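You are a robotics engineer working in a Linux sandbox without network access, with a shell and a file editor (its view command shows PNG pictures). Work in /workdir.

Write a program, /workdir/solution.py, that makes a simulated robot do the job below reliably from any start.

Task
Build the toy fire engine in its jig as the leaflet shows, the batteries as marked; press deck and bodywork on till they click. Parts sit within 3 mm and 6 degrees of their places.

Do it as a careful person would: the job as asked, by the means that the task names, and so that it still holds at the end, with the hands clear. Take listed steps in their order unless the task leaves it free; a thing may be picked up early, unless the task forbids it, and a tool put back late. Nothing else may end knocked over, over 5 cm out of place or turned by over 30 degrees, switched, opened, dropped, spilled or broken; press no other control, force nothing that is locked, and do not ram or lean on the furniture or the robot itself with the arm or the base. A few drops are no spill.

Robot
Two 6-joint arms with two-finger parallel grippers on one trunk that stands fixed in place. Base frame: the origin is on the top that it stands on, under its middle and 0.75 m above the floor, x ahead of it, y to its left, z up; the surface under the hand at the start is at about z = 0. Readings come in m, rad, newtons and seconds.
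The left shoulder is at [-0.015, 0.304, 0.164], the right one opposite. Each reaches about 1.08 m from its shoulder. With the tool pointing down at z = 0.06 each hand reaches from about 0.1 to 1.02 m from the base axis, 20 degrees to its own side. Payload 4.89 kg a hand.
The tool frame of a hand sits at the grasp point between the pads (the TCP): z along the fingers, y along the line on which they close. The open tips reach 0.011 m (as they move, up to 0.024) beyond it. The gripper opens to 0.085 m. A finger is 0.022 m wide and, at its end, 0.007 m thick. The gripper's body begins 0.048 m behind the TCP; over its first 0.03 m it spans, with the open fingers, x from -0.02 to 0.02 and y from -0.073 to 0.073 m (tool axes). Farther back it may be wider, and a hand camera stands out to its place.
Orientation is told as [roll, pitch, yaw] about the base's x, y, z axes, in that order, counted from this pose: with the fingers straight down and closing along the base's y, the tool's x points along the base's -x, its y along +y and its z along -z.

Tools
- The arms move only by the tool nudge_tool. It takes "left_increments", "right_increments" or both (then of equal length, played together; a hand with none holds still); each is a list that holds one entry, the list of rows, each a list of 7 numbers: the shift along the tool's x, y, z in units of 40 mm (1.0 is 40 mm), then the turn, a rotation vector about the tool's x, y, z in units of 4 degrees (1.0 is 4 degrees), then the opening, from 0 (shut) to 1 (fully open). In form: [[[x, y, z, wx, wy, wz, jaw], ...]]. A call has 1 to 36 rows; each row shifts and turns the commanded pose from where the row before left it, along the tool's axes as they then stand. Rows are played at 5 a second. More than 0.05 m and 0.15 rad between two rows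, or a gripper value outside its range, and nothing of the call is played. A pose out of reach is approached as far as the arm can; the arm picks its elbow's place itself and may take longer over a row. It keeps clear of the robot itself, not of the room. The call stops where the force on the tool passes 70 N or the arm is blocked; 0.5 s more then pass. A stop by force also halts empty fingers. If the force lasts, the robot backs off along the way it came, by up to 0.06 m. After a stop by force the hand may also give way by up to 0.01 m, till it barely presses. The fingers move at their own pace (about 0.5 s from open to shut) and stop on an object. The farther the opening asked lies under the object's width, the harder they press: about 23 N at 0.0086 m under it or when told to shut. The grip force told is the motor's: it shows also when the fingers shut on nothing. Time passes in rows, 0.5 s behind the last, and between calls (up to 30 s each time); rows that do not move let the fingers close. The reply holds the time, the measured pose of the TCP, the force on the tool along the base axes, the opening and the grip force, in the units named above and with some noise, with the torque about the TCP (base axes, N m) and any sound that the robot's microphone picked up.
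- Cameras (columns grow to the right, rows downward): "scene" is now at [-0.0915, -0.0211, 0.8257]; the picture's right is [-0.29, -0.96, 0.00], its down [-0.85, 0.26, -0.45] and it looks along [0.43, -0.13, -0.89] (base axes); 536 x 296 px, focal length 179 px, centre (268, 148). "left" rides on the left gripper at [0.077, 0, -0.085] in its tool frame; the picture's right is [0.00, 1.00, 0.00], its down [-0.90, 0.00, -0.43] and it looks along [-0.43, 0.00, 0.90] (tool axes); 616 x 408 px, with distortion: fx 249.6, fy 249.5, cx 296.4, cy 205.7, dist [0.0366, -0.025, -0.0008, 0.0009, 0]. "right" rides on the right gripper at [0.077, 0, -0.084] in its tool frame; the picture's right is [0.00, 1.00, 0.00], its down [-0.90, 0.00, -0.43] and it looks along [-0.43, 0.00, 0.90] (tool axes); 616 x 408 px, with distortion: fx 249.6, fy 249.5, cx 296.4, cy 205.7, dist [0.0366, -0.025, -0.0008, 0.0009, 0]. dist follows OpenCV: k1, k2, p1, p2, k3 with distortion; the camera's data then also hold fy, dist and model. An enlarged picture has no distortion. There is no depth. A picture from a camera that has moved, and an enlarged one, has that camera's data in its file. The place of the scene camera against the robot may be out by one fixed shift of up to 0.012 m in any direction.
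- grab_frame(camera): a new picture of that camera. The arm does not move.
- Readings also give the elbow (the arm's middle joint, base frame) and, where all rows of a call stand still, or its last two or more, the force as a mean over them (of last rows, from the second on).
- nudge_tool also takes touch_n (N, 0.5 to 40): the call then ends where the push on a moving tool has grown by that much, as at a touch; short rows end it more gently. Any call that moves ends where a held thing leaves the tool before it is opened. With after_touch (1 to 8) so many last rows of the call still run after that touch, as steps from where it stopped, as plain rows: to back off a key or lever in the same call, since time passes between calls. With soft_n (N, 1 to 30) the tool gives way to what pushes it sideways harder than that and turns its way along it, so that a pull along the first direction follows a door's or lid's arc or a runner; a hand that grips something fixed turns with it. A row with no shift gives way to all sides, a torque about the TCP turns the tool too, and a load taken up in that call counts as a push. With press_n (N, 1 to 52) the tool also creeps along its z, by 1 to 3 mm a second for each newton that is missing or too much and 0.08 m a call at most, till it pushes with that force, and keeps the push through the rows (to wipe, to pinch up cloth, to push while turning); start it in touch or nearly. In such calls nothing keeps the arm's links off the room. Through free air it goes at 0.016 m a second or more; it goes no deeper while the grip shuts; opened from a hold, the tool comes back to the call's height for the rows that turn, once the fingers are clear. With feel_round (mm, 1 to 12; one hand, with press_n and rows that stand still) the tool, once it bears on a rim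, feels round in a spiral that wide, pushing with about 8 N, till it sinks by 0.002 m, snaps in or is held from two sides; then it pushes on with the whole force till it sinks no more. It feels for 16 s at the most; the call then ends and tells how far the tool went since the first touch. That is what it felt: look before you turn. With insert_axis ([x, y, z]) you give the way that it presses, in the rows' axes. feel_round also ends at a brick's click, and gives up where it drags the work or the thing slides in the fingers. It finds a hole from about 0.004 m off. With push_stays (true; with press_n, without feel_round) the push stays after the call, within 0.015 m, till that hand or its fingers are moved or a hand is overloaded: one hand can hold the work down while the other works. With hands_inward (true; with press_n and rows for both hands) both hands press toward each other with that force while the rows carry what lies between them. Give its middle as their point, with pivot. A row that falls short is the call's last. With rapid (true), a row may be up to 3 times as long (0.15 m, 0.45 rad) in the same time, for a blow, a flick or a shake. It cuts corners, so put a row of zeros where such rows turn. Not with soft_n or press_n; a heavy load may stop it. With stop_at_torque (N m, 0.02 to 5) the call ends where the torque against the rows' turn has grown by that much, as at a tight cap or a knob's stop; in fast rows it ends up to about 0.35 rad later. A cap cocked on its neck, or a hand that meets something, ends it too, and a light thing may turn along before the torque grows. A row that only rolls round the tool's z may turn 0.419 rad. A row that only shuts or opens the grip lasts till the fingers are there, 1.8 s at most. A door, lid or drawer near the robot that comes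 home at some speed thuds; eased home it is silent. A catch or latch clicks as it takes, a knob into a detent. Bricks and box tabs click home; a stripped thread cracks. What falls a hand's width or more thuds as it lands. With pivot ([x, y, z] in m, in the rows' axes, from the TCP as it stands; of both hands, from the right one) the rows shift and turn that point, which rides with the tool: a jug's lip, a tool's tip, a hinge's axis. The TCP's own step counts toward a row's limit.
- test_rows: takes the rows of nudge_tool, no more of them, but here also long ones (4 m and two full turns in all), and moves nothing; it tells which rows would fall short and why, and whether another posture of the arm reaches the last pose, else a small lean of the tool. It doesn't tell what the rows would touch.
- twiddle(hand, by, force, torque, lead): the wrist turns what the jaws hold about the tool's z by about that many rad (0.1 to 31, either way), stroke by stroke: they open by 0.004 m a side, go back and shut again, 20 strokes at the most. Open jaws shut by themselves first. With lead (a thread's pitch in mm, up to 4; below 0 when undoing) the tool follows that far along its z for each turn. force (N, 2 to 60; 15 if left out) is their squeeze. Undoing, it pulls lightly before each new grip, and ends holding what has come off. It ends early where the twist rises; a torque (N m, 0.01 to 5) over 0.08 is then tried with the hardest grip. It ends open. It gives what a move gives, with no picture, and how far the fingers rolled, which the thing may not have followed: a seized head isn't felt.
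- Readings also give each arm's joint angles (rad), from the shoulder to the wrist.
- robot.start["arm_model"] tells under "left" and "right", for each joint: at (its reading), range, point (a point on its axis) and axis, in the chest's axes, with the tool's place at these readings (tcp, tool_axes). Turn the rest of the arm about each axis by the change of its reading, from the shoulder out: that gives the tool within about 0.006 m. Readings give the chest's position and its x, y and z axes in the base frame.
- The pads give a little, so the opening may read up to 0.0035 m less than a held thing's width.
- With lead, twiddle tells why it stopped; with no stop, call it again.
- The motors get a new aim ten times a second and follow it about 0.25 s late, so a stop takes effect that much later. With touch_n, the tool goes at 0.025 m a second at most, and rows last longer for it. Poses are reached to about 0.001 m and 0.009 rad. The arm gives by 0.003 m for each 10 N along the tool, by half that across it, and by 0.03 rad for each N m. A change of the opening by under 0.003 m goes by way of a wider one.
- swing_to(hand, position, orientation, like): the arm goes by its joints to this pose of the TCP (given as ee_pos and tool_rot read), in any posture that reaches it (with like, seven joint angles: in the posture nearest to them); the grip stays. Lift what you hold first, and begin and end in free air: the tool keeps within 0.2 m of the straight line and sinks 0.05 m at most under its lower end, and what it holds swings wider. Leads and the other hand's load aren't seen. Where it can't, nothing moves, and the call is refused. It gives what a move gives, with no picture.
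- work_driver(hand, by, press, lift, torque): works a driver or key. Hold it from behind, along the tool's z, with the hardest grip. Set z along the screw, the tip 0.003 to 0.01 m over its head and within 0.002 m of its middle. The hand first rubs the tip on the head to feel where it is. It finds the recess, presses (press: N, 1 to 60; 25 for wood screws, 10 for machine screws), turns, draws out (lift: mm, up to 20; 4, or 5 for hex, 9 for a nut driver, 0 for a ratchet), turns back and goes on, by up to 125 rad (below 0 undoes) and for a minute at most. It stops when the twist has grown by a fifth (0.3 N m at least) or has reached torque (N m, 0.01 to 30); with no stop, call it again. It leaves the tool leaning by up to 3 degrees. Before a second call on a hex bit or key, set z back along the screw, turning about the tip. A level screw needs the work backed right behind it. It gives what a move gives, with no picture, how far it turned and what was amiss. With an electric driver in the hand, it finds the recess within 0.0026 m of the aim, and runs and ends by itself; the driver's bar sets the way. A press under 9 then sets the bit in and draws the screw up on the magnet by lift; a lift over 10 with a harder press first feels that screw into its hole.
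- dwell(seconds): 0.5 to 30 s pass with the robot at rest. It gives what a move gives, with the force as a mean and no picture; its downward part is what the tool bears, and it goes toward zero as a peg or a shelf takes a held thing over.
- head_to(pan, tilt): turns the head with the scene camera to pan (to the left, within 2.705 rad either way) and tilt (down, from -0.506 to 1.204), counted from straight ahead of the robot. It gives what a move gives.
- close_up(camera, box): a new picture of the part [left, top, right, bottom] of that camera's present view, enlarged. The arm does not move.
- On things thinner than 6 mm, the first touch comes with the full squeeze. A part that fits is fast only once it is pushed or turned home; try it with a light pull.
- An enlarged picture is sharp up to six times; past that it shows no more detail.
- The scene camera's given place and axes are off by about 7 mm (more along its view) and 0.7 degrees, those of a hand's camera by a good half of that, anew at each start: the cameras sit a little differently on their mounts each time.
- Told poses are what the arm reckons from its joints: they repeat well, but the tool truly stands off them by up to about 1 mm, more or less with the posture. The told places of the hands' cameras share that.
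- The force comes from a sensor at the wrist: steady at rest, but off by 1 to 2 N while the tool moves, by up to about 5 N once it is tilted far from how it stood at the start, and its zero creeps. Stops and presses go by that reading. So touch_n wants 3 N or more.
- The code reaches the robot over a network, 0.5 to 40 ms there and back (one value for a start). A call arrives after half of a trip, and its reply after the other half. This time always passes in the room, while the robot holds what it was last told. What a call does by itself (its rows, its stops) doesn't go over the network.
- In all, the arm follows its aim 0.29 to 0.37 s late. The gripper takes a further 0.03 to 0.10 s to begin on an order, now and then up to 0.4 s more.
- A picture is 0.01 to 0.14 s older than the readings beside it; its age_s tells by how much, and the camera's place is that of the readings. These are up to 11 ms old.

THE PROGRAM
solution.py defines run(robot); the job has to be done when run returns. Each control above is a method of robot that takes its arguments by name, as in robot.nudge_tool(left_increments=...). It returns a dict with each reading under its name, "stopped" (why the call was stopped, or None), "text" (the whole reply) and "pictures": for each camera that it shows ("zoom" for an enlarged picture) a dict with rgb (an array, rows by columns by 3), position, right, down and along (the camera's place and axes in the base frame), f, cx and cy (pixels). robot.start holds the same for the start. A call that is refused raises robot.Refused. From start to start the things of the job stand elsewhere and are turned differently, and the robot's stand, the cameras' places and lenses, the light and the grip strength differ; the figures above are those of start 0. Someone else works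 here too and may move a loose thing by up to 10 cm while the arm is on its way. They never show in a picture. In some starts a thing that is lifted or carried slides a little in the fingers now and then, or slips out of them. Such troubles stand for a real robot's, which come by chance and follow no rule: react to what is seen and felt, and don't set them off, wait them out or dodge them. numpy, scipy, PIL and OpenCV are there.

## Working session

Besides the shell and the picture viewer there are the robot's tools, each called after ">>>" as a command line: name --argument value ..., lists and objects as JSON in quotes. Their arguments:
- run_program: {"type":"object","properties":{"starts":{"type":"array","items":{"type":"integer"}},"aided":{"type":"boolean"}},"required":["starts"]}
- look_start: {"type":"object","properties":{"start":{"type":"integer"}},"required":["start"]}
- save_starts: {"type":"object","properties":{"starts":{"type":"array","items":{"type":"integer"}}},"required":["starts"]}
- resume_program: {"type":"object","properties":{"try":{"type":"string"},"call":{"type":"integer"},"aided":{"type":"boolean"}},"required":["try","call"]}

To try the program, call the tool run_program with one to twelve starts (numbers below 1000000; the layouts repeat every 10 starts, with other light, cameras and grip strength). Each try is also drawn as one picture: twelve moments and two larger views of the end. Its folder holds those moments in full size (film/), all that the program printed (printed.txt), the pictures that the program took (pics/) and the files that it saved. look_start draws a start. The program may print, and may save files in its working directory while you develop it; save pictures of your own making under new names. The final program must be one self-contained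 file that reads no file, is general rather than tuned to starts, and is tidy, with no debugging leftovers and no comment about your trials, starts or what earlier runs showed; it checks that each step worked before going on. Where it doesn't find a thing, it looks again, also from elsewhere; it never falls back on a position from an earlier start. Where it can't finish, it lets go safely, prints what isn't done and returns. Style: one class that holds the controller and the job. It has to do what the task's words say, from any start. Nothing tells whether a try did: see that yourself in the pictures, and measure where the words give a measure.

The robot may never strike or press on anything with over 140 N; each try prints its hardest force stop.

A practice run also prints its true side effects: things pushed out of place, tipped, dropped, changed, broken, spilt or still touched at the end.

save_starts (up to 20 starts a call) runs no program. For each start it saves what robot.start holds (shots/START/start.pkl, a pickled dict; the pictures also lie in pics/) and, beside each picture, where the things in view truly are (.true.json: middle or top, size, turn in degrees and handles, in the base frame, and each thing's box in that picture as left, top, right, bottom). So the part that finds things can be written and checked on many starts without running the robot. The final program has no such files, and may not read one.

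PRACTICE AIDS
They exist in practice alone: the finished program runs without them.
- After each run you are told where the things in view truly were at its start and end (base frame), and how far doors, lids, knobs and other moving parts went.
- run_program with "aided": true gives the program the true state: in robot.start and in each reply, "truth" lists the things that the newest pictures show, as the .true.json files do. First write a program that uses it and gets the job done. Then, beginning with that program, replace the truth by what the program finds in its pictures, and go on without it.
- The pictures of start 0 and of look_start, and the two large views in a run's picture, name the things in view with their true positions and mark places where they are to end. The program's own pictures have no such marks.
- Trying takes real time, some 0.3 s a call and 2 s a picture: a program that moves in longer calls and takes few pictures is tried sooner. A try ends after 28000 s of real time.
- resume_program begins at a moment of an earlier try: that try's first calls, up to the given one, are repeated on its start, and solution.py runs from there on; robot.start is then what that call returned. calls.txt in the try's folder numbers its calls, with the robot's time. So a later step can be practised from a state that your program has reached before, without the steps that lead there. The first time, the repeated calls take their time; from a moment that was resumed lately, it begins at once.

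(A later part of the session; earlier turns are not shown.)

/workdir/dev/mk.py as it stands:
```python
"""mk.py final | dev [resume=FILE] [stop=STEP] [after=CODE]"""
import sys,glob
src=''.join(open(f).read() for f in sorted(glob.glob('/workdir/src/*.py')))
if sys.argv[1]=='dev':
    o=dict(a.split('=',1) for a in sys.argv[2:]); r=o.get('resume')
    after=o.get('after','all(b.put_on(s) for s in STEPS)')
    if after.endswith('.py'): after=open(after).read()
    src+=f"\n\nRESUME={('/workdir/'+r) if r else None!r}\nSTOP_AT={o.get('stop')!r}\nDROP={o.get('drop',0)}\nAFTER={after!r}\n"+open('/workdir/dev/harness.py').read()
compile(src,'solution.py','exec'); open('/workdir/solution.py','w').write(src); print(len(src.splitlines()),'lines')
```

```bash
cd /workdir && awk 'length>120' src/*.py; python dev/mk.py final && wc -l solution.py && python -c "import ast;ast.parse(open('solution.py').read())" && grep -n "print(\|open(\|pickle\|truth" solution.py; cp solution.py final_v2.py; sed -n 1,160p solution.py
```

```text
1935 lines
1935 solution.py
572:def footprint(scene):
1387:        zone = self.zone() & (mat_in(views) | footprint(known)) & ~footprint(tall)
1558:        free = self.vacant & self.zone() & (np.abs(BENCH[..., 0] - .28) < .22) & ~footprint(self.bench(part))
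1840:        taken = footprint([(SHAPES[part.kind], part.pose)])
1925:            print('The robot refused:', refusal)
1929:            print('Not put on:', ', '.join(left))
1931:            print('Not all parts have clicked home.' if self.not_fast() > 0 else 'The fire engine is built.')
import itertools
from copy import copy
from functools import lru_cache
from types import SimpleNamespace as Record

import cv2
import numpy as np
from numpy.linalg import inv, norm
from scipy.optimize import least_squares
from scipy.spatial import ConvexHull
from scipy.spatial.transform import Rotation

MM = 1e-3
PI = np.pi
QUARTER = np.array([[0, 1], [-1, 0]])


# ---------------------------------------------------------------- poses (4 x 4 matrices)

def pose(xyz=(0, 0, 0), turn=(0, 0, 0)):
    m = np.eye(4)
    m[:3, :3] = cv2.Rodrigues(np.array(turn, float))[0]
    m[:3, 3] = xyz
    return m


def twist(six):
    return pose(six[:3], six[3:])


def flat(x=0., y=0., z=0., yaw=0.):
    return pose((x, y, z), (0, 0, yaw))


def moved(m, points):
    return np.asarray(points) @ m[:3, :3].T + m[:3, 3]


def turn_of(m):
    return cv2.Rodrigues(np.ascontiguousarray(m[:3, :3]))[0].ravel()


def yaw_of(m):
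    """Heading of a part or of the tool, told by its y axis."""
    return np.arctan2(-m[0, 1], m[1, 1])


def wrap(angle):
    return (angle + PI) % (2 * PI) - PI


def shifted(m, xyz):
    return pose(xyz) @ m


def between(a, b, share):
    return shifted(a @ pose(turn=turn_of(inv(a) @ b) * share), (b - a)[:3, 3] * share)


# ---------------------------------------------------------------- shapes from convex solids (mm)

def block(x0, x1, y0, y1, z0, z1, bevel=0., drop=None):
    """A box; its top edges are bevelled inward by bevel (one figure, or one for each side)."""
    b = np.broadcast_to(bevel, 4)
    drop = b.max() if drop is None else drop
    points = list(itertools.product((x0, x1), (y0, y1), (z0, z1 - drop)))
    if drop:
        points += itertools.product((x0 + b[0], x1 - b[1]), (y0 + b[2], y1 - b[3]), (z1,))
    return np.array(points, float)


def rounded(x0, x1, y0, y1, z0, z1, c):
    """A box with all its edges chamfered by c."""
    corners = np.array(list(itertools.product((x0, x1), (y0, y1), (z0, z1))), float)
    inward = np.sign(corners.mean(0) - corners) * c
    return np.concatenate([corners + inward * (1 - axis) for axis in np.eye(3)])


def lathe(a, b, profile, axis='z', sides=24):
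    """A turned solid round an axis through (a, b), from its (radius, height) profile."""
    t = np.arange(sides) * 2 * PI / sides
    points = np.concatenate([np.stack([a + r * np.cos(t), b + r * np.sin(t), np.full(sides, float(h))], 1)
                             for r, h in profile])
    return points[:, {'z': [0, 1, 2], 'y': [0, 2, 1], 'x': [2, 0, 1]}[axis]]


def peg(x, y, z0, z1, radius, tip=1.):
    return lathe(x, y, [(radius, z0), (radius, z1 - 1.5 * tip), (radius - tip, z1)], sides=18)


def mirrored(solid, x=False, y=False):
    return [solid * (sx, sy, 1) for sx in (1, -1)[:1 + x] for sy in (1, -1)[:1 + y]]


def along_edges(edges, spacing):
    return np.concatenate([np.linspace(a, b, int(norm(b - a) / spacing) + 2)[:-1] for a, b in edges])


def convex(corners, colour):
    """A convex solid (in m) with its face planes, its edges and the normals of the faces beside each edge."""
    corners = corners * MM
    hull = ConvexHull(corners)
    eq = hull.equations
    pairs = [(i, j, k) for i, beside in enumerate(hull.neighbors) for j, k in enumerate(beside)
             if k > i and eq[i, :3] @ eq[k, :3] < .9999]
    return Record(corners=corners, colour=colour,
                  planes=eq[np.unique(np.round(eq, 5) + 0., axis=0, return_index=True)[1]],
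                  edges=np.array([corners[np.delete(hull.simplices[i], j)] for i, j, _ in pairs]),
                  flanks=np.array([eq[[i, k], :3] for i, _, k in pairs]))


def shape(*groups):
    """A rigid thing from (colour, [corners of a convex solid in mm, ...]) groups."""
    solids = [convex(corners, colour) for colour, group in groups for corners in group]
    corners = np.concatenate([solid.corners for solid in solids])
    edges = np.concatenate([solid.edges for solid in solids])
    outline = np.concatenate([corners, along_edges(edges, 5 * MM)])
    return Record(solids=solids, corners=corners, low=corners.min(0), high=corners.max(0), edges=edges,
                  boxes=np.array([(solid.corners.min(0), solid.corners.max(0)) for solid in solids]),
                  flanks=np.concatenate([solid.flanks for solid in solids]),
                  outline=outline[np.unique(np.round(outline / (4 * MM)), axis=0, return_index=True)[1]])


def middle_of(body, place):
    return moved(place, (body.low + body.high) / 2)


def joined(scene):
    """One shape from several (shape, pose)."""
    return shape(*[(solid.colour, [moved(place, solid.corners) / MM]) for body, place in scene
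                   for solid in body.solids])


def within(points, low, high):
    return points[np.flatnonzero(cv2.inRange(points[None], low, high))]


def gap(points, scene, limit):
    """The least distance from the points to a scene of (shape, pose); limit where all are farther."""
    for body, place in scene:
        middle = middle_of(body, place)
        half = np.abs(place[:3, :3]) @ (body.high - body.low) / 2 + limit
        near = within(points, middle - half, middle + half)
        if not len(near):
            continue
        near = (near - place[:3, 3]) @ place[:3, :3]
        boxes = body.boxes + [[-limit], [limit]]
        for index in np.flatnonzero(((boxes[:, 0] < near.max(0)) & (boxes[:, 1] > near.min(0))).all(1)):
            planes, close = body.solids[index].planes, within(near, *boxes[index])
            limit = np.maximum((planes[:, :3] @ close.T + planes[:, 3:]).max(0),
                               norm(close - np.clip(close, *body.boxes[index]), axis=1)).min(initial=limit)
            if not limit:
                return 0.
    return limit


# ---------------------------------------------------------------- the kit (mm; x is the front, z = 0 the underside)

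MAT, CREAM, STEEL, WHITE = (105, 150, 122), (240, 232, 175), (150, 150, 150), (222, 222, 216)
GREY, DARK, CLOTH, BLACK, HOSE = (150, 152, 158), (85, 83, 84), (60, 56, 56), (38, 38, 38), (190, 185, 165)
```

>>> run_program --starts '[200,201,202,203,204,205,206,207,208,209]' --aided false

```text
start 200: the program ran to its end; ended at 1826 s after 907 calls; force stops 0; side effects: none; picture: runs/036_start200/film.png
truly, at the start (base frame, m): chassis middle [0.155, 0.008, 0.015], turned 69.0 degrees; wheel axle middle [0.243, 0.228, 0.022], turned -3.0 degrees; wheel axle middle [0.35, 0.201, 0.022], turned -94.0 degrees; wheel axle middle [0.387, -0.299, 0.022], turned 50.0 degrees; drive gearbox middle [0.09, -0.241, 0.011], turned -31.0 degrees; penlight battery middle [0.448, -0.112, 0.012], turned 1.0 degrees; penlight battery middle [0.449, -0.159, 0.012], turned 1.0 degrees; bench seat middle [0.425, -0.447, 0.017], turned 2.0 degrees; hose reel middle [0.467, -0.288, 0.01], turned -73.0 degrees; hose reel middle [0.283, -0.052, 0.01], turned 94.0 degrees; deck middle [0.154, -0.565, 0.018], turned -4.0 degrees; cab middle [0.395, -0.755, 0.029], turned 7.0 degrees; light bar middle [0.515, -0.542, 0.008], turned -149.0 degrees; tank body middle [0.366, -0.592, 0.029], turned 88.0 degrees; turntable middle [0.456, -0.381, 0.012], turned -90.0 degrees; ladder middle [0.45, -0.59, 0.006], turned -98.0 degrees
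truly, at the end (base frame, m): chassis middle [0.275, -0.281, 0.037], turned -90.0 degrees; wheel axle middle [0.276, -0.381, 0.034], turned -90.0 degrees; wheel axle middle [0.276, -0.239, 0.034], turned -90.0 degrees; wheel axle middle [0.276, -0.166, 0.034], turned 90.0 degrees; drive gearbox middle [0.276, -0.31, 0.037], turned -90.0 degrees; penlight battery middle [0.289, -0.203, 0.033], turned -90.0 degrees; penlight battery middle [0.261, -0.203, 0.033], turned 90.0 degrees; bench seat middle [0.425, -0.447, 0.017], turned 2.0 degrees; hose reel middle [0.467, -0.288, 0.01], turned -73.0 degrees; hose reel middle [0.283, -0.052, 0.01], turned 94.0 degrees; deck middle [0.163, -0.653, 0.018], turned -60.0 degrees; cab middle [0.395, -0.755, 0.029], turned 7.0 degrees; light bar middle [0.515, -0.542, 0.008], turned -149.0 degrees; tank body middle [0.366, -0.592, 0.029], turned 88.0 degrees; turntable middle [0.456, -0.381, 0.012], turned -90.0 degrees; ladder middle [0.45, -0.59, 0.006], turned -98.0 degrees
Not put on: deck, left reel, right reel, seat, tank, cab, turntable, lightbar, ladder

start 201: the program ran to its end; ended at 1188 s after 773 calls; force stops 0; side effects: none; picture: runs/036_start201/film.png
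truly, at the start (base frame, m): chassis middle [0.243, 0.03, 0.015], turned -92.0 degrees; wheel axle middle [0.407, 0.214, 0.022], turned 132.0 degrees; wheel axle middle [0.065, -0.119, 0.022], turned 117.0 degrees; wheel axle middle [0.164, -0.221, 0.022], turned -177.0 degrees; drive gearbox middle [0.365, -0.238, 0.011], turned -97.0 degrees; penlight battery middle [0.439, -0.085, 0.012], turned 2.0 degrees; penlight battery middle [0.441, -0.131, 0.012], turned 2.0 degrees; bench seat middle [0.164, -0.115, 0.017], turned -45.0 degrees; hose reel middle [0.321, -0.098, 0.01], turned -9.0 degrees; hose reel middle [0.342, -0.382, 0.01], turned 64.0 degrees; deck middle [0.171, -0.688, 0.018], turned -48.0 degrees; cab middle [0.354, -0.702, 0.029], turned 52.0 degrees; light bar middle [0.104, -0.288, 0.008], turned 31.0 degrees; tank body middle [0.365, -0.492, 0.029], turned 92.0 degrees; turntable middle [0.404, -0.345, 0.012], turned 131.0 degrees; ladder middle [0.48, -0.621, 0.006], turned -68.0 degrees
truly, at the end (base frame, m): chassis middle [0.275, -0.281, 0.037], turned -90.0 degrees; wheel axle middle [0.275, -0.238, 0.034], turned 90.0 degrees; wheel axle middle [0.275, -0.167, 0.034], turned 90.0 degrees; wheel axle middle [0.274, -0.381, 0.034], turned -90.0 degrees; drive gearbox middle [0.275, -0.31, 0.037], turned -90.0 degrees; penlight battery middle [0.289, -0.203, 0.033], turned -90.0 degrees; penlight battery middle [0.261, -0.203, 0.033], turned 90.0 degrees; bench seat middle [0.274, -0.369, 0.076], turned -90.0 degrees; hose reel middle [0.261, -0.169, 0.062], turned -70.0 degrees; hose reel middle [0.29, -0.17, 0.062], turned 64.0 degrees; deck middle [0.275, -0.284, 0.049], turned -90.0 degrees; cab middle [0.274, -0.38, 0.081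], turned -90.0 degrees; light bar middle [0.274, -0.393, 0.112], turned -90.0 degrees; tank body middle [0.275, -0.274, 0.081], turned -91.0 degrees; turntable middle [0.275, -0.224, 0.108], turned -91.0 degrees; ladder middle [0.275, -0.292, 0.116], turned -90.0 degrees
The fire engine is built.

start 202: the program ran to its end; ended at 609 s after 432 calls; force stops 0; side effects: none; picture: runs/036_start202/film.png
truly, at the start (base frame, m): chassis middle [0.112, -0.178, 0.015], turned 42.0 degrees; wheel axle middle [0.372, -0.437, 0.022], turned -143.0 degrees; wheel axle middle [0.153, -0.598, 0.022], turned 172.0 degrees; wheel axle middle [0.486, -0.217, 0.022], turned -164.0 degrees; drive gearbox middle [0.419, -0.566, 0.011], turned 105.0 degrees; penlight battery middle [0.468, -0.415, 0.012], turned -8.0 degrees; penlight battery middle [0.462, -0.461, 0.012], turned -8.0 degrees; bench seat middle [0.483, -0.734, 0.017], turned 84.0 degrees; hose reel middle [0.454, -0.314, 0.01], turned -12.0 degrees; hose reel middle [0.487, -0.838, 0.01], turned 109.0 degrees; deck middle [0.107, -0.958, 0.018], turned 85.0 degrees; cab middle [0.352, -0.983, 0.029], turned -103.0 degrees; light bar middle [0.489, -0.621, 0.008], turned 113.0 degrees; tank body middle [0.274, -0.823, 0.029], turned -123.0 degrees; turntable middle [0.353, -0.685, 0.012], turned 16.0 degrees; ladder middle [0.414, -0.833, 0.006], turned -97.0 degrees
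truly, at the end (base frame, m): chassis middle [0.275, -0.581, 0.037], turned -90.0 degrees; wheel axle middle [0.275, -0.538, 0.034], turned 90.0 degrees; wheel axle middle [0.276, -0.681, 0.034], turned -90.0 degrees; wheel axle middle [0.275, -0.467, 0.034], turned 90.0 degrees; penlight battery middle [0.29, -0.504, 0.033], turned -90.0 degrees; penlight battery middle [0.261, -0.504, 0.033], turned 90.0 degrees; bench seat middle [0.275, -0.669, 0.076], turned -90.0 degrees; hose reel middle [0.29, -0.47, 0.062], turned -42.0 degrees; hose reel middle [0.26, -0.47, 0.062], turned 139.0 degrees; deck middle [0.275, -0.584, 0.049], turned -90.0 degrees; cab middle [0.276, -0.68, 0.081], turned -90.0 degrees; light bar middle [0.276, -0.693, 0.112], turned 90.0 degrees; tank body middle [0.275, -0.574, 0.081], turned -90.0 degrees; turntable middle [0.275, -0.524, 0.108], turned -90.0 degrees; ladder middle [0.276, -0.592, 0.116], turned -89.0 degrees; leaflet middle [0.629, -0.58, 0.133], turned -90.0 degrees
The fire engine is built.

start 203: the program ran to its end; ended at 700 s after 480 calls; force stops 0; side effects: none; picture: runs/036_start203/film.png
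truly, at the start (base frame, m): chassis middle [0.262, 0.386, 0.015], turned -82.0 degrees; wheel axle middle [0.509, 0.48, 0.022], turned 18.0 degrees; wheel axle middle [0.041, 0.25, 0.022], turned -146.0 degrees; wheel axle middle [0.061, 0.125, 0.022], turned 77.0 degrees; drive gearbox middle [0.376, 0.102, 0.011], turned -89.0 degrees; penlight battery middle [0.463, 0.204, 0.012], turned 8.0 degrees; penlight battery middle [0.47, 0.158, 0.012], turned 8.0 degrees; hose reel middle [0.555, 0.275, 0.01], turned 172.0 degrees; hose reel middle [0.521, -0.338, 0.01], turned 98.0 degrees; deck middle [0.223, -0.346, 0.018], turned -106.0 degrees; cab middle [0.479, -0.456, 0.029], turned -49.0 degrees; light bar middle [0.29, -0.167, 0.008], turned -95.0 degrees; tank body middle [0.428, -0.225, 0.029], turned -79.0 degrees; turntable middle [0.192, -0.033, 0.012], turned -40.0 degrees; ladder middle [0.42, -0.1, 0.006], turned -169.0 degrees; carton of wheels middle [0.64, 0.44, 0.075], turned -89.0 degrees
truly, at the end (base frame, m): chassis middle [0.276, 0.019, 0.037], turned -90.0 degrees; wheel axle middle [0.276, 0.061, 0.034], turned -90.0 degrees; wheel axle middle [0.276, -0.081, 0.034], turned -90.0 degrees; wheel axle middle [0.276, 0.134, 0.034], turned 90.0 degrees; drive gearbox middle [0.275, -0.009, 0.037], turned -90.0 degrees; penlight battery middle [0.29, 0.097, 0.033], turned -90.0 degrees; penlight battery middle [0.262, 0.097, 0.033], turned 90.0 degrees; hose reel middle [0.261, 0.13, 0.062], turned 173.0 degrees; hose reel middle [0.29, 0.13, 0.062], turned 128.0 degrees; deck middle [0.276, 0.016, 0.049], turned -90.0 degrees; cab middle [0.276, -0.08, 0.081], turned -90.0 degrees; light bar middle [0.276, -0.093, 0.112], turned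 -90.0 degrees; tank body middle [0.276, 0.026, 0.081], turned -90.0 degrees; turntable middle [0.276, 0.076, 0.108], turned -90.0 degrees; ladder middle [0.276, 0.008, 0.116], turned -90.0 degrees; hand brush middle [0.4, -0.77, 0.049], turned -86.0 degrees
The fire engine is built.

start 204: the program ran to its end; ended at 773 s after 553 calls; force stops 0; side effects: none; picture: runs/036_start204/film.png
truly, at the start (base frame, m): chassis middle [0.178, 0.112, 0.015], turned 78.0 degrees; wheel axle middle [0.259, 0.176, 0.022], turned -12.0 degrees; wheel axle middle [0.453, 0.227, 0.022], turned -55.0 degrees; wheel axle middle [0.374, -0.092, 0.022], turned 177.0 degrees; drive gearbox middle [0.16, -0.119, 0.011], turned 85.0 degrees; penlight battery middle [0.46, -0.107, 0.012], turned -6.0 degrees; penlight battery middle [0.455, -0.153, 0.012], turned -6.0 degrees; bench seat middle [0.468, -0.616, 0.017], turned 167.0 degrees; hose reel middle [0.21, -0.262, 0.01], turned -176.0 degrees; hose reel middle [0.46, 0.018, 0.01], turned 165.0 degrees; deck middle [0.354, -0.63, 0.018], turned -84.0 degrees; cab middle [0.413, -0.356, 0.029], turned 37.0 degrees; light bar middle [0.384, -0.273, 0.008], turned -99.0 degrees; turntable middle [0.446, -0.713, 0.012], turned -110.0 degrees; ladder middle [0.488, -0.383, 0.006], turned -90.0 degrees; carton of wheels middle [0.64, 0.14, 0.075], turned -89.0 degrees
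truly, at the end (base frame, m): chassis middle [0.276, -0.281, 0.037], turned -90.0 degrees; wheel axle middle [0.276, -0.238, 0.034], turned -90.0 degrees; wheel axle middle [0.277, -0.166, 0.034], turned -90.0 degrees; wheel axle middle [0.276, -0.38, 0.034], turned 90.0 degrees; penlight battery middle [0.291, -0.203, 0.033], turned -90.0 degrees; penlight battery middle [0.262, -0.203, 0.033], turned 90.0 degrees; bench seat middle [0.275, -0.369, 0.076], turned -90.0 degrees; hose reel middle [0.262, -0.17, 0.062], turned -176.0 degrees; hose reel middle [0.291, -0.17, 0.062], turned 135.0 degrees; deck middle [0.276, -0.284, 0.049], turned -90.0 degrees; cab middle [0.275, -0.38, 0.081], turned -90.0 degrees; light bar middle [0.276, -0.393, 0.112], turned -90.0 degrees; tank body middle [0.276, -0.274, 0.081], turned -90.0 degrees; turntable middle [0.276, -0.224, 0.108], turned -90.0 degrees; ladder middle [0.276, -0.292, 0.116], turned -90.0 degrees; carton of ladders middle [0.65, -0.72, 0.055], turned -92.0 degrees
The fire engine is built.

start 205: the program ran to its end; ended at 832 s after 547 calls; force stops 0; side effects: none; picture: runs/036_start205/film.png
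truly, at the start (base frame, m): chassis middle [0.21, 0.343, 0.015], turned 70.0 degrees; wheel axle middle [0.343, 0.608, 0.024], turned -149.0 degrees; wheel axle middle [0.461, 0.58, 0.022], turned -89.0 degrees; wheel axle middle [0.404, 0.414, 0.024], turned 6.0 degrees; drive gearbox middle [0.349, 0.257, 0.011], turned 109.0 degrees; penlight battery middle [0.433, 0.257, 0.012], turned -5.0 degrees; penlight battery middle [0.429, 0.211, 0.012], turned -5.0 degrees; bench seat middle [0.381, 0.087, 0.017], turned 38.0 degrees; hose reel middle [0.434, 0.013, 0.01], turned -74.0 degrees; hose reel middle [0.202, -0.033, 0.01], turned -51.0 degrees; deck middle [0.129, -0.143, 0.018], turned -93.0 degrees; cab middle [0.293, -0.369, 0.029], turned -83.0 degrees; light bar middle [0.188, 0.176, 0.008], turned 83.0 degrees; tank body middle [0.289, -0.166, 0.029], turned -118.0 degrees; turntable middle [0.51, -0.176, 0.012], turned 180.0 degrees; ladder middle [0.41, -0.137, 0.006], turned -72.0 degrees
truly, at the end (base frame, m): chassis middle [0.275, 0.119, 0.037], turned -90.0 degrees; wheel axle middle [0.275, 0.161, 0.034], turned 90.0 degrees; wheel axle middle [0.275, 0.019, 0.034], turned 90.0 degrees; wheel axle middle [0.274, 0.234, 0.034], turned 90.0 degrees; drive gearbox middle [0.275, 0.09, 0.037], turned -90.0 degrees; penlight battery middle [0.29, 0.197, 0.033], turned -90.0 degrees; penlight battery middle [0.261, 0.196, 0.033], turned 90.0 degrees; bench seat middle [0.275, 0.031, 0.076], turned -90.0 degrees; hose reel middle [0.289, 0.23, 0.062], turned -44.0 degrees; hose reel middle [0.26, 0.23, 0.062], turned -51.0 degrees; deck middle [0.275, 0.116, 0.049], turned -90.0 degrees; cab middle [0.275, 0.02, 0.081], turned -90.0 degrees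; light bar middle [0.275, 0.007, 0.112], turned 90.0 degrees; tank body middle [0.275, 0.126, 0.081], turned -90.0 degrees; turntable middle [0.275, 0.176, 0.108], turned -89.0 degrees; ladder middle [0.275, 0.108, 0.116], turned -90.0 degrees
The fire engine is built.

start 206: the program ran to its end; ended at 611 s after 443 calls; force stops 0; side effects: none; picture: runs/036_start206/film.png
truly, at the start (base frame, m): chassis middle [0.164, -0.119, 0.015], turned 68.0 degrees; wheel axle middle [0.488, 0.113, 0.022], turned 67.0 degrees; wheel axle middle [0.22, 0.107, 0.022], turned 79.0 degrees; wheel axle middle [0.461, -0.002, 0.022], turned 170.0 degrees; drive gearbox middle [0.355, -0.168, 0.011], turned -82.0 degrees; penlight battery middle [0.467, -0.139, 0.012], turned -3.0 degrees; penlight battery middle [0.465, -0.185, 0.012], turned -3.0 degrees; bench seat middle [0.459, -0.37, 0.017], turned -60.0 degrees; hose reel middle [0.4, -0.331, 0.01], turned -103.0 degrees; hose reel middle [0.342, -0.305, 0.01], turned -19.0 degrees; deck middle [0.251, -0.614, 0.018], turned 86.0 degrees; light bar middle [0.48, -0.46, 0.008], turned -131.0 degrees; tank body middle [0.381, -0.585, 0.029], turned 47.0 degrees; turntable middle [0.408, -0.459, 0.012], turned 139.0 degrees; carton of wheels middle [0.64, 0.14, 0.075], turned -89.0 degrees; wheel rest middle [0.365, 0.055, 0.005], turned -90.0 degrees
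truly, at the end (base frame, m): chassis middle [0.275, -0.28, 0.037], turned -90.0 degrees; wheel axle middle [0.274, -0.165, 0.034], turned 90.0 degrees; wheel axle middle [0.275, -0.238, 0.034], turned 90.0 degrees; wheel axle middle [0.275, -0.379, 0.034], turned 90.0 degrees; drive gearbox middle [0.275, -0.309, 0.037], turned -90.0 degrees; penlight battery middle [0.29, -0.202, 0.033], turned -90.0 degrees; penlight battery middle [0.262, -0.202, 0.033], turned 90.0 degrees; bench seat middle [0.275, -0.368, 0.076], turned -90.0 degrees; hose reel middle [0.289, -0.169, 0.062], turned -73.0 degrees; hose reel middle [0.26, -0.168, 0.062], turned -19.0 degrees; deck middle [0.275, -0.283, 0.049], turned -90.0 degrees; cab middle [0.275, -0.379, 0.081], turned -90.0 degrees; light bar middle [0.275, -0.392, 0.112], turned -90.0 degrees; tank body middle [0.275, -0.273, 0.081], turned -90.0 degrees; turntable middle [0.275, -0.223, 0.108], turned -90.0 degrees; ladder middle [0.275, -0.291, 0.116], turned -90.0 degrees
The fire engine is built.

start 207: the program ran to its end; ended at 745 s after 480 calls; force stops 0; side effects: none; picture: runs/036_start207/film.png
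truly, at the start (base frame, m): chassis middle [0.136, -0.215, 0.015], turned -11.0 degrees; wheel axle middle [0.201, -0.012, 0.022], turned 58.0 degrees; wheel axle middle [0.438, -0.011, 0.022], turned -118.0 degrees; wheel axle middle [0.349, -0.255, 0.024], turned -5.0 degrees; drive gearbox middle [0.478, -0.157, 0.011], turned 119.0 degrees; penlight battery middle [0.43, -0.41, 0.012], turned 24.0 degrees; penlight battery middle [0.448, -0.452, 0.012], turned 24.0 degrees; bench seat middle [0.204, -0.525, 0.017], turned -10.0 degrees; hose reel middle [0.518, -0.729, 0.01], turned 25.0 degrees; hose reel middle [0.208, -0.703, 0.01], turned 167.0 degrees; deck middle [0.092, -0.666, 0.018], turned 103.0 degrees; cab middle [0.395, -0.604, 0.029], turned -176.0 degrees; light bar middle [0.414, -0.331, 0.008], turned -78.0 degrees; tank body middle [0.359, -0.746, 0.029], turned -61.0 degrees; turntable middle [0.46, -0.747, 0.012], turned 69.0 degrees; ladder middle [0.277, -0.912, 0.006], turned -22.0 degrees
truly, at the end (base frame, m): chassis middle [0.276, -0.48, 0.037], turned -90.0 degrees; wheel axle middle [0.276, -0.439, 0.034], turned -90.0 degrees; wheel axle middle [0.276, -0.581, 0.034], turned 90.0 degrees; wheel axle middle [0.276, -0.367, 0.034], turned -90.0 degrees; drive gearbox middle [0.276, -0.509, 0.037], turned -90.0 degrees; penlight battery middle [0.289, -0.402, 0.033], turned -90.0 degrees; penlight battery middle [0.262, -0.403, 0.033], turned 89.0 degrees; hose reel middle [0.262, -0.369, 0.062], turned 174.0 degrees; hose reel middle [0.291, -0.369, 0.062], turned -133.0 degrees; deck middle [0.276, -0.483, 0.049], turned -90.0 degrees; cab middle [0.275, -0.579, 0.081], turned -90.0 degrees; light bar middle [0.275, -0.592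, 0.112], turned -90.0 degrees; tank body middle [0.276, -0.473, 0.081], turned -90.0 degrees; turntable middle [0.276, -0.423, 0.108], turned -91.0 degrees; ladder middle [0.275, -0.491, 0.116], turned -91.0 degrees; leaflet middle [0.607, -0.473, 0.133], turned -92.0 degrees
The fire engine is built.

start 208: the program ran to its end; ended at 713 s after 468 calls; force stops 0; side effects: none; picture: runs/036_start208/film.png
truly, at the start (base frame, m): chassis middle [0.165, 0.004, 0.015], turned 82.0 degrees; wheel axle middle [0.232, 0.224, 0.022], turned -89.0 degrees; wheel axle middle [0.313, -0.027, 0.024], turned 160.0 degrees; wheel axle middle [0.491, 0.124, 0.022], turned -141.0 degrees; drive gearbox middle [0.368, -0.178, 0.011], turned -76.0 degrees; penlight battery middle [0.47, -0.147, 0.012], turned 12.0 degrees; penlight battery middle [0.48, -0.192, 0.012], turned 12.0 degrees; bench seat middle [0.196, -0.243, 0.017], turned 90.0 degrees; hose reel middle [0.43, -0.33, 0.01], turned -117.0 degrees; hose reel middle [0.404, -0.084, 0.01], turned -11.0 degrees; deck middle [0.147, -0.622, 0.018], turned 134.0 degrees; light bar middle [0.355, -0.293, 0.008], turned -44.0 degrees; tank body middle [0.522, -0.508, 0.029], turned 2.0 degrees; turntable middle [0.381, -0.407, 0.012], turned 173.0 degrees; ladder middle [0.113, -0.272, 0.006], turned 112.0 degrees; leaflet middle [0.624, -0.21, 0.133], turned -91.0 degrees
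truly, at the end (base frame, m): chassis middle [0.276, -0.28, 0.037], turned -90.0 degrees; wheel axle middle [0.276, -0.165, 0.034], turned -90.0 degrees; wheel axle middle [0.275, -0.38, 0.034], turned 90.0 degrees; wheel axle middle [0.276, -0.238, 0.034], turned -90.0 degrees; drive gearbox middle [0.276, -0.309, 0.037], turned -90.0 degrees; penlight battery middle [0.291, -0.202, 0.033], turned -90.0 degrees; penlight battery middle [0.261, -0.203, 0.033], turned 90.0 degrees; bench seat middle [0.276, -0.368, 0.076], turned -90.0 degrees; hose reel middle [0.29, -0.169, 0.062], turned -86.0 degrees; hose reel middle [0.261, -0.169, 0.062], turned -11.0 degrees; deck middle [0.276, -0.283, 0.049], turned -90.0 degrees; cab middle [0.276, -0.379, 0.081], turned -90.0 degrees; light bar middle [0.276, -0.392, 0.112], turned -90.0 degrees; tank body middle [0.276, -0.273, 0.081], turned -90.0 degrees; turntable middle [0.276, -0.223, 0.108], turned -90.0 degrees; ladder middle [0.276, -0.291, 0.116], turned -90.0 degrees
The fire engine is built.

start 209: the program ran to its end; ended at 622 s after 454 calls; force stops 0; side effects: none; picture: runs/036_start209/film.png
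truly, at the start (base frame, m): chassis middle [0.097, -0.224, 0.015], turned -150.0 degrees; wheel axle middle [0.309, -0.108, 0.022], turned 96.0 degrees; wheel axle middle [0.47, -0.197, 0.022], turned 60.0 degrees; wheel axle middle [0.23, -0.313, 0.022], turned -40.0 degrees; drive gearbox middle [0.385, -0.518, 0.011], turned -101.0 degrees; penlight battery middle [0.472, -0.393, 0.012], turned 3.0 degrees; penlight battery middle [0.475, -0.439, 0.012], turned 3.0 degrees; bench seat middle [0.511, -0.29, 0.017], turned 159.0 degrees; hose reel middle [0.149, -0.598, 0.01], turned -118.0 degrees; hose reel middle [0.345, -0.709, 0.01], turned -9.0 degrees; deck middle [0.255, -0.876, 0.018], turned -89.0 degrees; cab middle [0.446, -0.997, 0.029], turned 155.0 degrees; light bar middle [0.099, -0.734, 0.008], turned -162.0 degrees; tank body middle [0.344, -0.863, 0.029], turned -90.0 degrees; turntable middle [0.479, -0.593, 0.012], turned -69.0 degrees; ladder middle [0.483, -0.866, 0.006], turned -145.0 degrees
truly, at the end (base frame, m): chassis middle [0.275, -0.58, 0.037], turned -90.0 degrees; wheel axle middle [0.275, -0.538, 0.034], turned -90.0 degrees; wheel axle middle [0.275, -0.466, 0.034], turned -90.0 degrees; wheel axle middle [0.275, -0.68, 0.034], turned -90.0 degrees; drive gearbox middle [0.275, -0.609, 0.037], turned -90.0 degrees; penlight battery middle [0.288, -0.503, 0.033], turned -90.0 degrees; penlight battery middle [0.261, -0.503, 0.033], turned 90.0 degrees; bench seat middle [0.275, -0.668, 0.076], turned -90.0 degrees; hose reel middle [0.261, -0.469, 0.062], turned -59.0 degrees; hose reel middle [0.29, -0.469, 0.062], turned -10.0 degrees; deck middle [0.275, -0.583, 0.049], turned -90.0 degrees; cab middle [0.275,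 -0.679, 0.081], turned -90.0 degrees; light bar middle [0.275, -0.692, 0.112], turned -90.0 degrees; tank body middle [0.275, -0.573, 0.081], turned -90.0 degrees; turntable middle [0.275, -0.523, 0.108], turned -90.0 degrees; ladder middle [0.275, -0.591, 0.116], turned -91.0 degrees
The fire engine is built.
```

```bash
cd /workdir && ls runs/036_start200 && wc -l runs/036_start200/calls.txt && sed -n 215,420p runs/036_start200/calls.txt | cut -c1-200
```

```text
calls.txt
film
film.png
pics
printed.txt
solution.py
907 runs/036_start200/calls.txt
215 300.9 s nudge_tool
216 302.1 s nudge_tool
217 309.9 s nudge_tool
218 311.7 s nudge_tool
219 311.7 s test_rows
220 317.3 s nudge_tool
221 317.3 s close_up
222 317.3 s test_rows
223 325.1 s nudge_tool
224 326.1 s nudge_tool
225 326.1 s close_up
226 327.1 s test_rows
227 333.9 s nudge_tool
228 333.9 s close_up
229 334.1 s test_rows
230 335.0 s nudge_tool
231 337.3 s nudge_tool
232 338.3 s nudge_tool
233 339.3 s nudge_tool
234 339.5 s test_rows
235 345.9 s nudge_tool
236 345.9 s close_up
237 349.1 s nudge_tool
238 351.0 s nudge_tool
239 352.7 s nudge_tool
240 354.3 s nudge_tool
241 357.1 s nudge_tool
242 358.2 s nudge_tool
243 359.6 s nudge_tool
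244 359.6 s close_up
245 362.8 s nudge_tool
246 364.8 s nudge_tool
247 366.1 s nudge_tool
248 367.7 s nudge_tool
249 369.9 s nudge_tool
250 371.0 s nudge_tool
251 372.4 s nudge_tool
252 372.4 s close_up
253 375.6 s nudge_tool
254 377.6 s nudge_tool
255 379.2 s nudge_tool
256 381.3 s nudge_tool
257 383.3 s nudge_tool
258 384.3 s nudge_tool
259 385.7 s nudge_tool
260 385.7 s close_up
261 388.9 s nudge_tool
262 390.8 s nudge_tool
263 392.4 s nudge_tool
264 394.0 s nudge_tool
265 396.9 s nudge_tool
266 398.1 s nudge_tool
267 399.5 s nudge_tool
268 399.5 s close_up
269 402.6 s nudge_tool
270 404.4 s nudge_tool
271 405.6 s nudge_tool
272 407.4 s nudge_tool
273 409.5 s nudge_tool
274 410.6 s nudge_tool
275 411.9 s nudge_tool
276 412.0 s close_up
277 415.2 s nudge_tool
278 417.2 s nudge_tool
279 418.4 s nudge_tool
280 420.1 s nudge_tool
281 422.8 s nudge_tool
282 423.9 s nudge_tool
283 425.3 s nudge_tool
284 430.5 s nudge_tool
285 436.6 s nudge_tool
286 438.0 s nudge_tool
287 439.4 s nudge_tool
288 439.9 s test_rows
289 446.4 s nudge_tool
290 446.4 s close_up
291 446.6 s test_rows
292 447.6 s nudge_tool
293 449.9 s nudge_tool
294 450.9 s nudge_tool
295 451.8 s nudge_tool
296 452.2 s test_rows
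297 460.0 s nudge_tool
298 464.6 s nudge_tool
299 464.6 s close_up
300 467.9 s nudge_tool
301 469.8 s nudge_tool
302 470.9 s nudge_tool
303 473.0 s nudge_tool
304 476.2 s nudge_tool
305 477.4 s nudge_tool
306 478.8 s nudge_tool
307 478.8 s close_up
308 482.0 s nudge_tool
309 483.9 s nudge_tool
310 485.2 s nudge_tool
311 487.3 s nudge_tool
312 489.8 s nudge_tool
313 490.9 s nudge_tool
314 492.3 s nudge_tool
315 492.3 s close_up
316 495.5 s nudge_tool
317 497.5 s nudge_tool
318 499.2 s nudge_tool
319 500.8 s nudge_tool
320 503.9 s nudge_tool
321 505.1 s nudge_tool
322 506.5 s nudge_tool
323 506.5 s close_up
324 509.8 s nudge_tool
325 511.7 s nudge_tool
326 512.9 s nudge_tool
327 514.7 s nudge_tool
328 518.2 s nudge_tool
329 519.4 s nudge_tool
330 520.8 s nudge_tool
331 520.8 s close_up
332 524.1 s nudge_tool
333 525.9 s nudge_tool
334 527.0 s nudge_tool
335 528.9 s nudge_tool
336 531.1 s nudge_tool
337 532.1 s nudge_tool
338 533.5 s nudge_tool
339 533.5 s close_up
340 536.8 s nudge_tool
341 538.6 s nudge_tool
342 539.8 s nudge_tool
343 542.1 s nudge_tool
344 545.2 s nudge_tool
345 546.4 s nudge_tool
346 547.7 s nudge_tool
347 555.6 s nudge_tool
348 559.4 s nudge_tool
349 565.3 s nudge_tool
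350 566.5 s nudge_tool
351 567.9 s nudge_tool
352 568.3 s test_rows
353 570.2 s nudge_tool
354 570.3 s close_up
355 570.4 s test_rows
356 571.4 s nudge_tool
357 573.7 s nudge_tool
358 574.7 s nudge_tool
359 575.6 s nudge_tool
360 576.0 s test_rows
361 583.8 s nudge_tool
362 588.4 s nudge_tool
363 588.4 s close_up
364 591.6 s nudge_tool
365 593.3 s nudge_tool
366 594.6 s nudge_tool
367 596.9 s nudge_tool
368 598.9 s nudge_tool
369 599.8 s nudge_tool
370 601.1 s nudge_tool
371 601.1 s close_up
372 604.4 s nudge_tool
373 606.4 s nudge_tool
374 607.8 s nudge_tool
375 609.7 s nudge_tool
376 612.1 s nudge_tool
377 613.1 s nudge_tool
378 614.5 s nudge_tool
379 614.5 s close_up
380 617.8 s nudge_tool
381 619.8 s nudge_tool
382 621.0 s nudge_tool
383 622.7 s nudge_tool
384 626.0 s nudge_tool
385 627.1 s nudge_tool
386 628.5 s nudge_tool
387 628.5 s close_up
388 631.8 s nudge_tool
389 633.5 s nudge_tool
390 635.1 s nudge_tool
391 636.8 s nudge_tool
392 640.6 s nudge_tool
393 641.8 s nudge_tool
394 643.2 s nudge_tool
395 643.2 s close_up
396 646.5 s nudge_tool
397 648.4 s nudge_tool
398 649.6 s nudge_tool
399 651.4 s nudge_tool
400 653.5 s nudge_tool
401 654.6 s nudge_tool
402 656.0 s nudge_tool
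403 656.0 s close_up
404 659.2 s nudge_tool
405 661.1 s nudge_tool
406 662.8 s nudge_tool
407 664.9 s nudge_tool
408 668.0 s nudge_tool
409 669.2 s nudge_tool
410 670.6 s nudge_tool
411 678.4 s nudge_tool
412 682.0 s nudge_tool
413 687.9 s nudge_tool
414 688.9 s nudge_tool
415 690.2 s nudge_tool
416 690.5 s test_rows
417 697.5 s nudge_tool
418 697.5 s close_up
419 697.6 s test_rows
420 698.6 s nudge_tool
```

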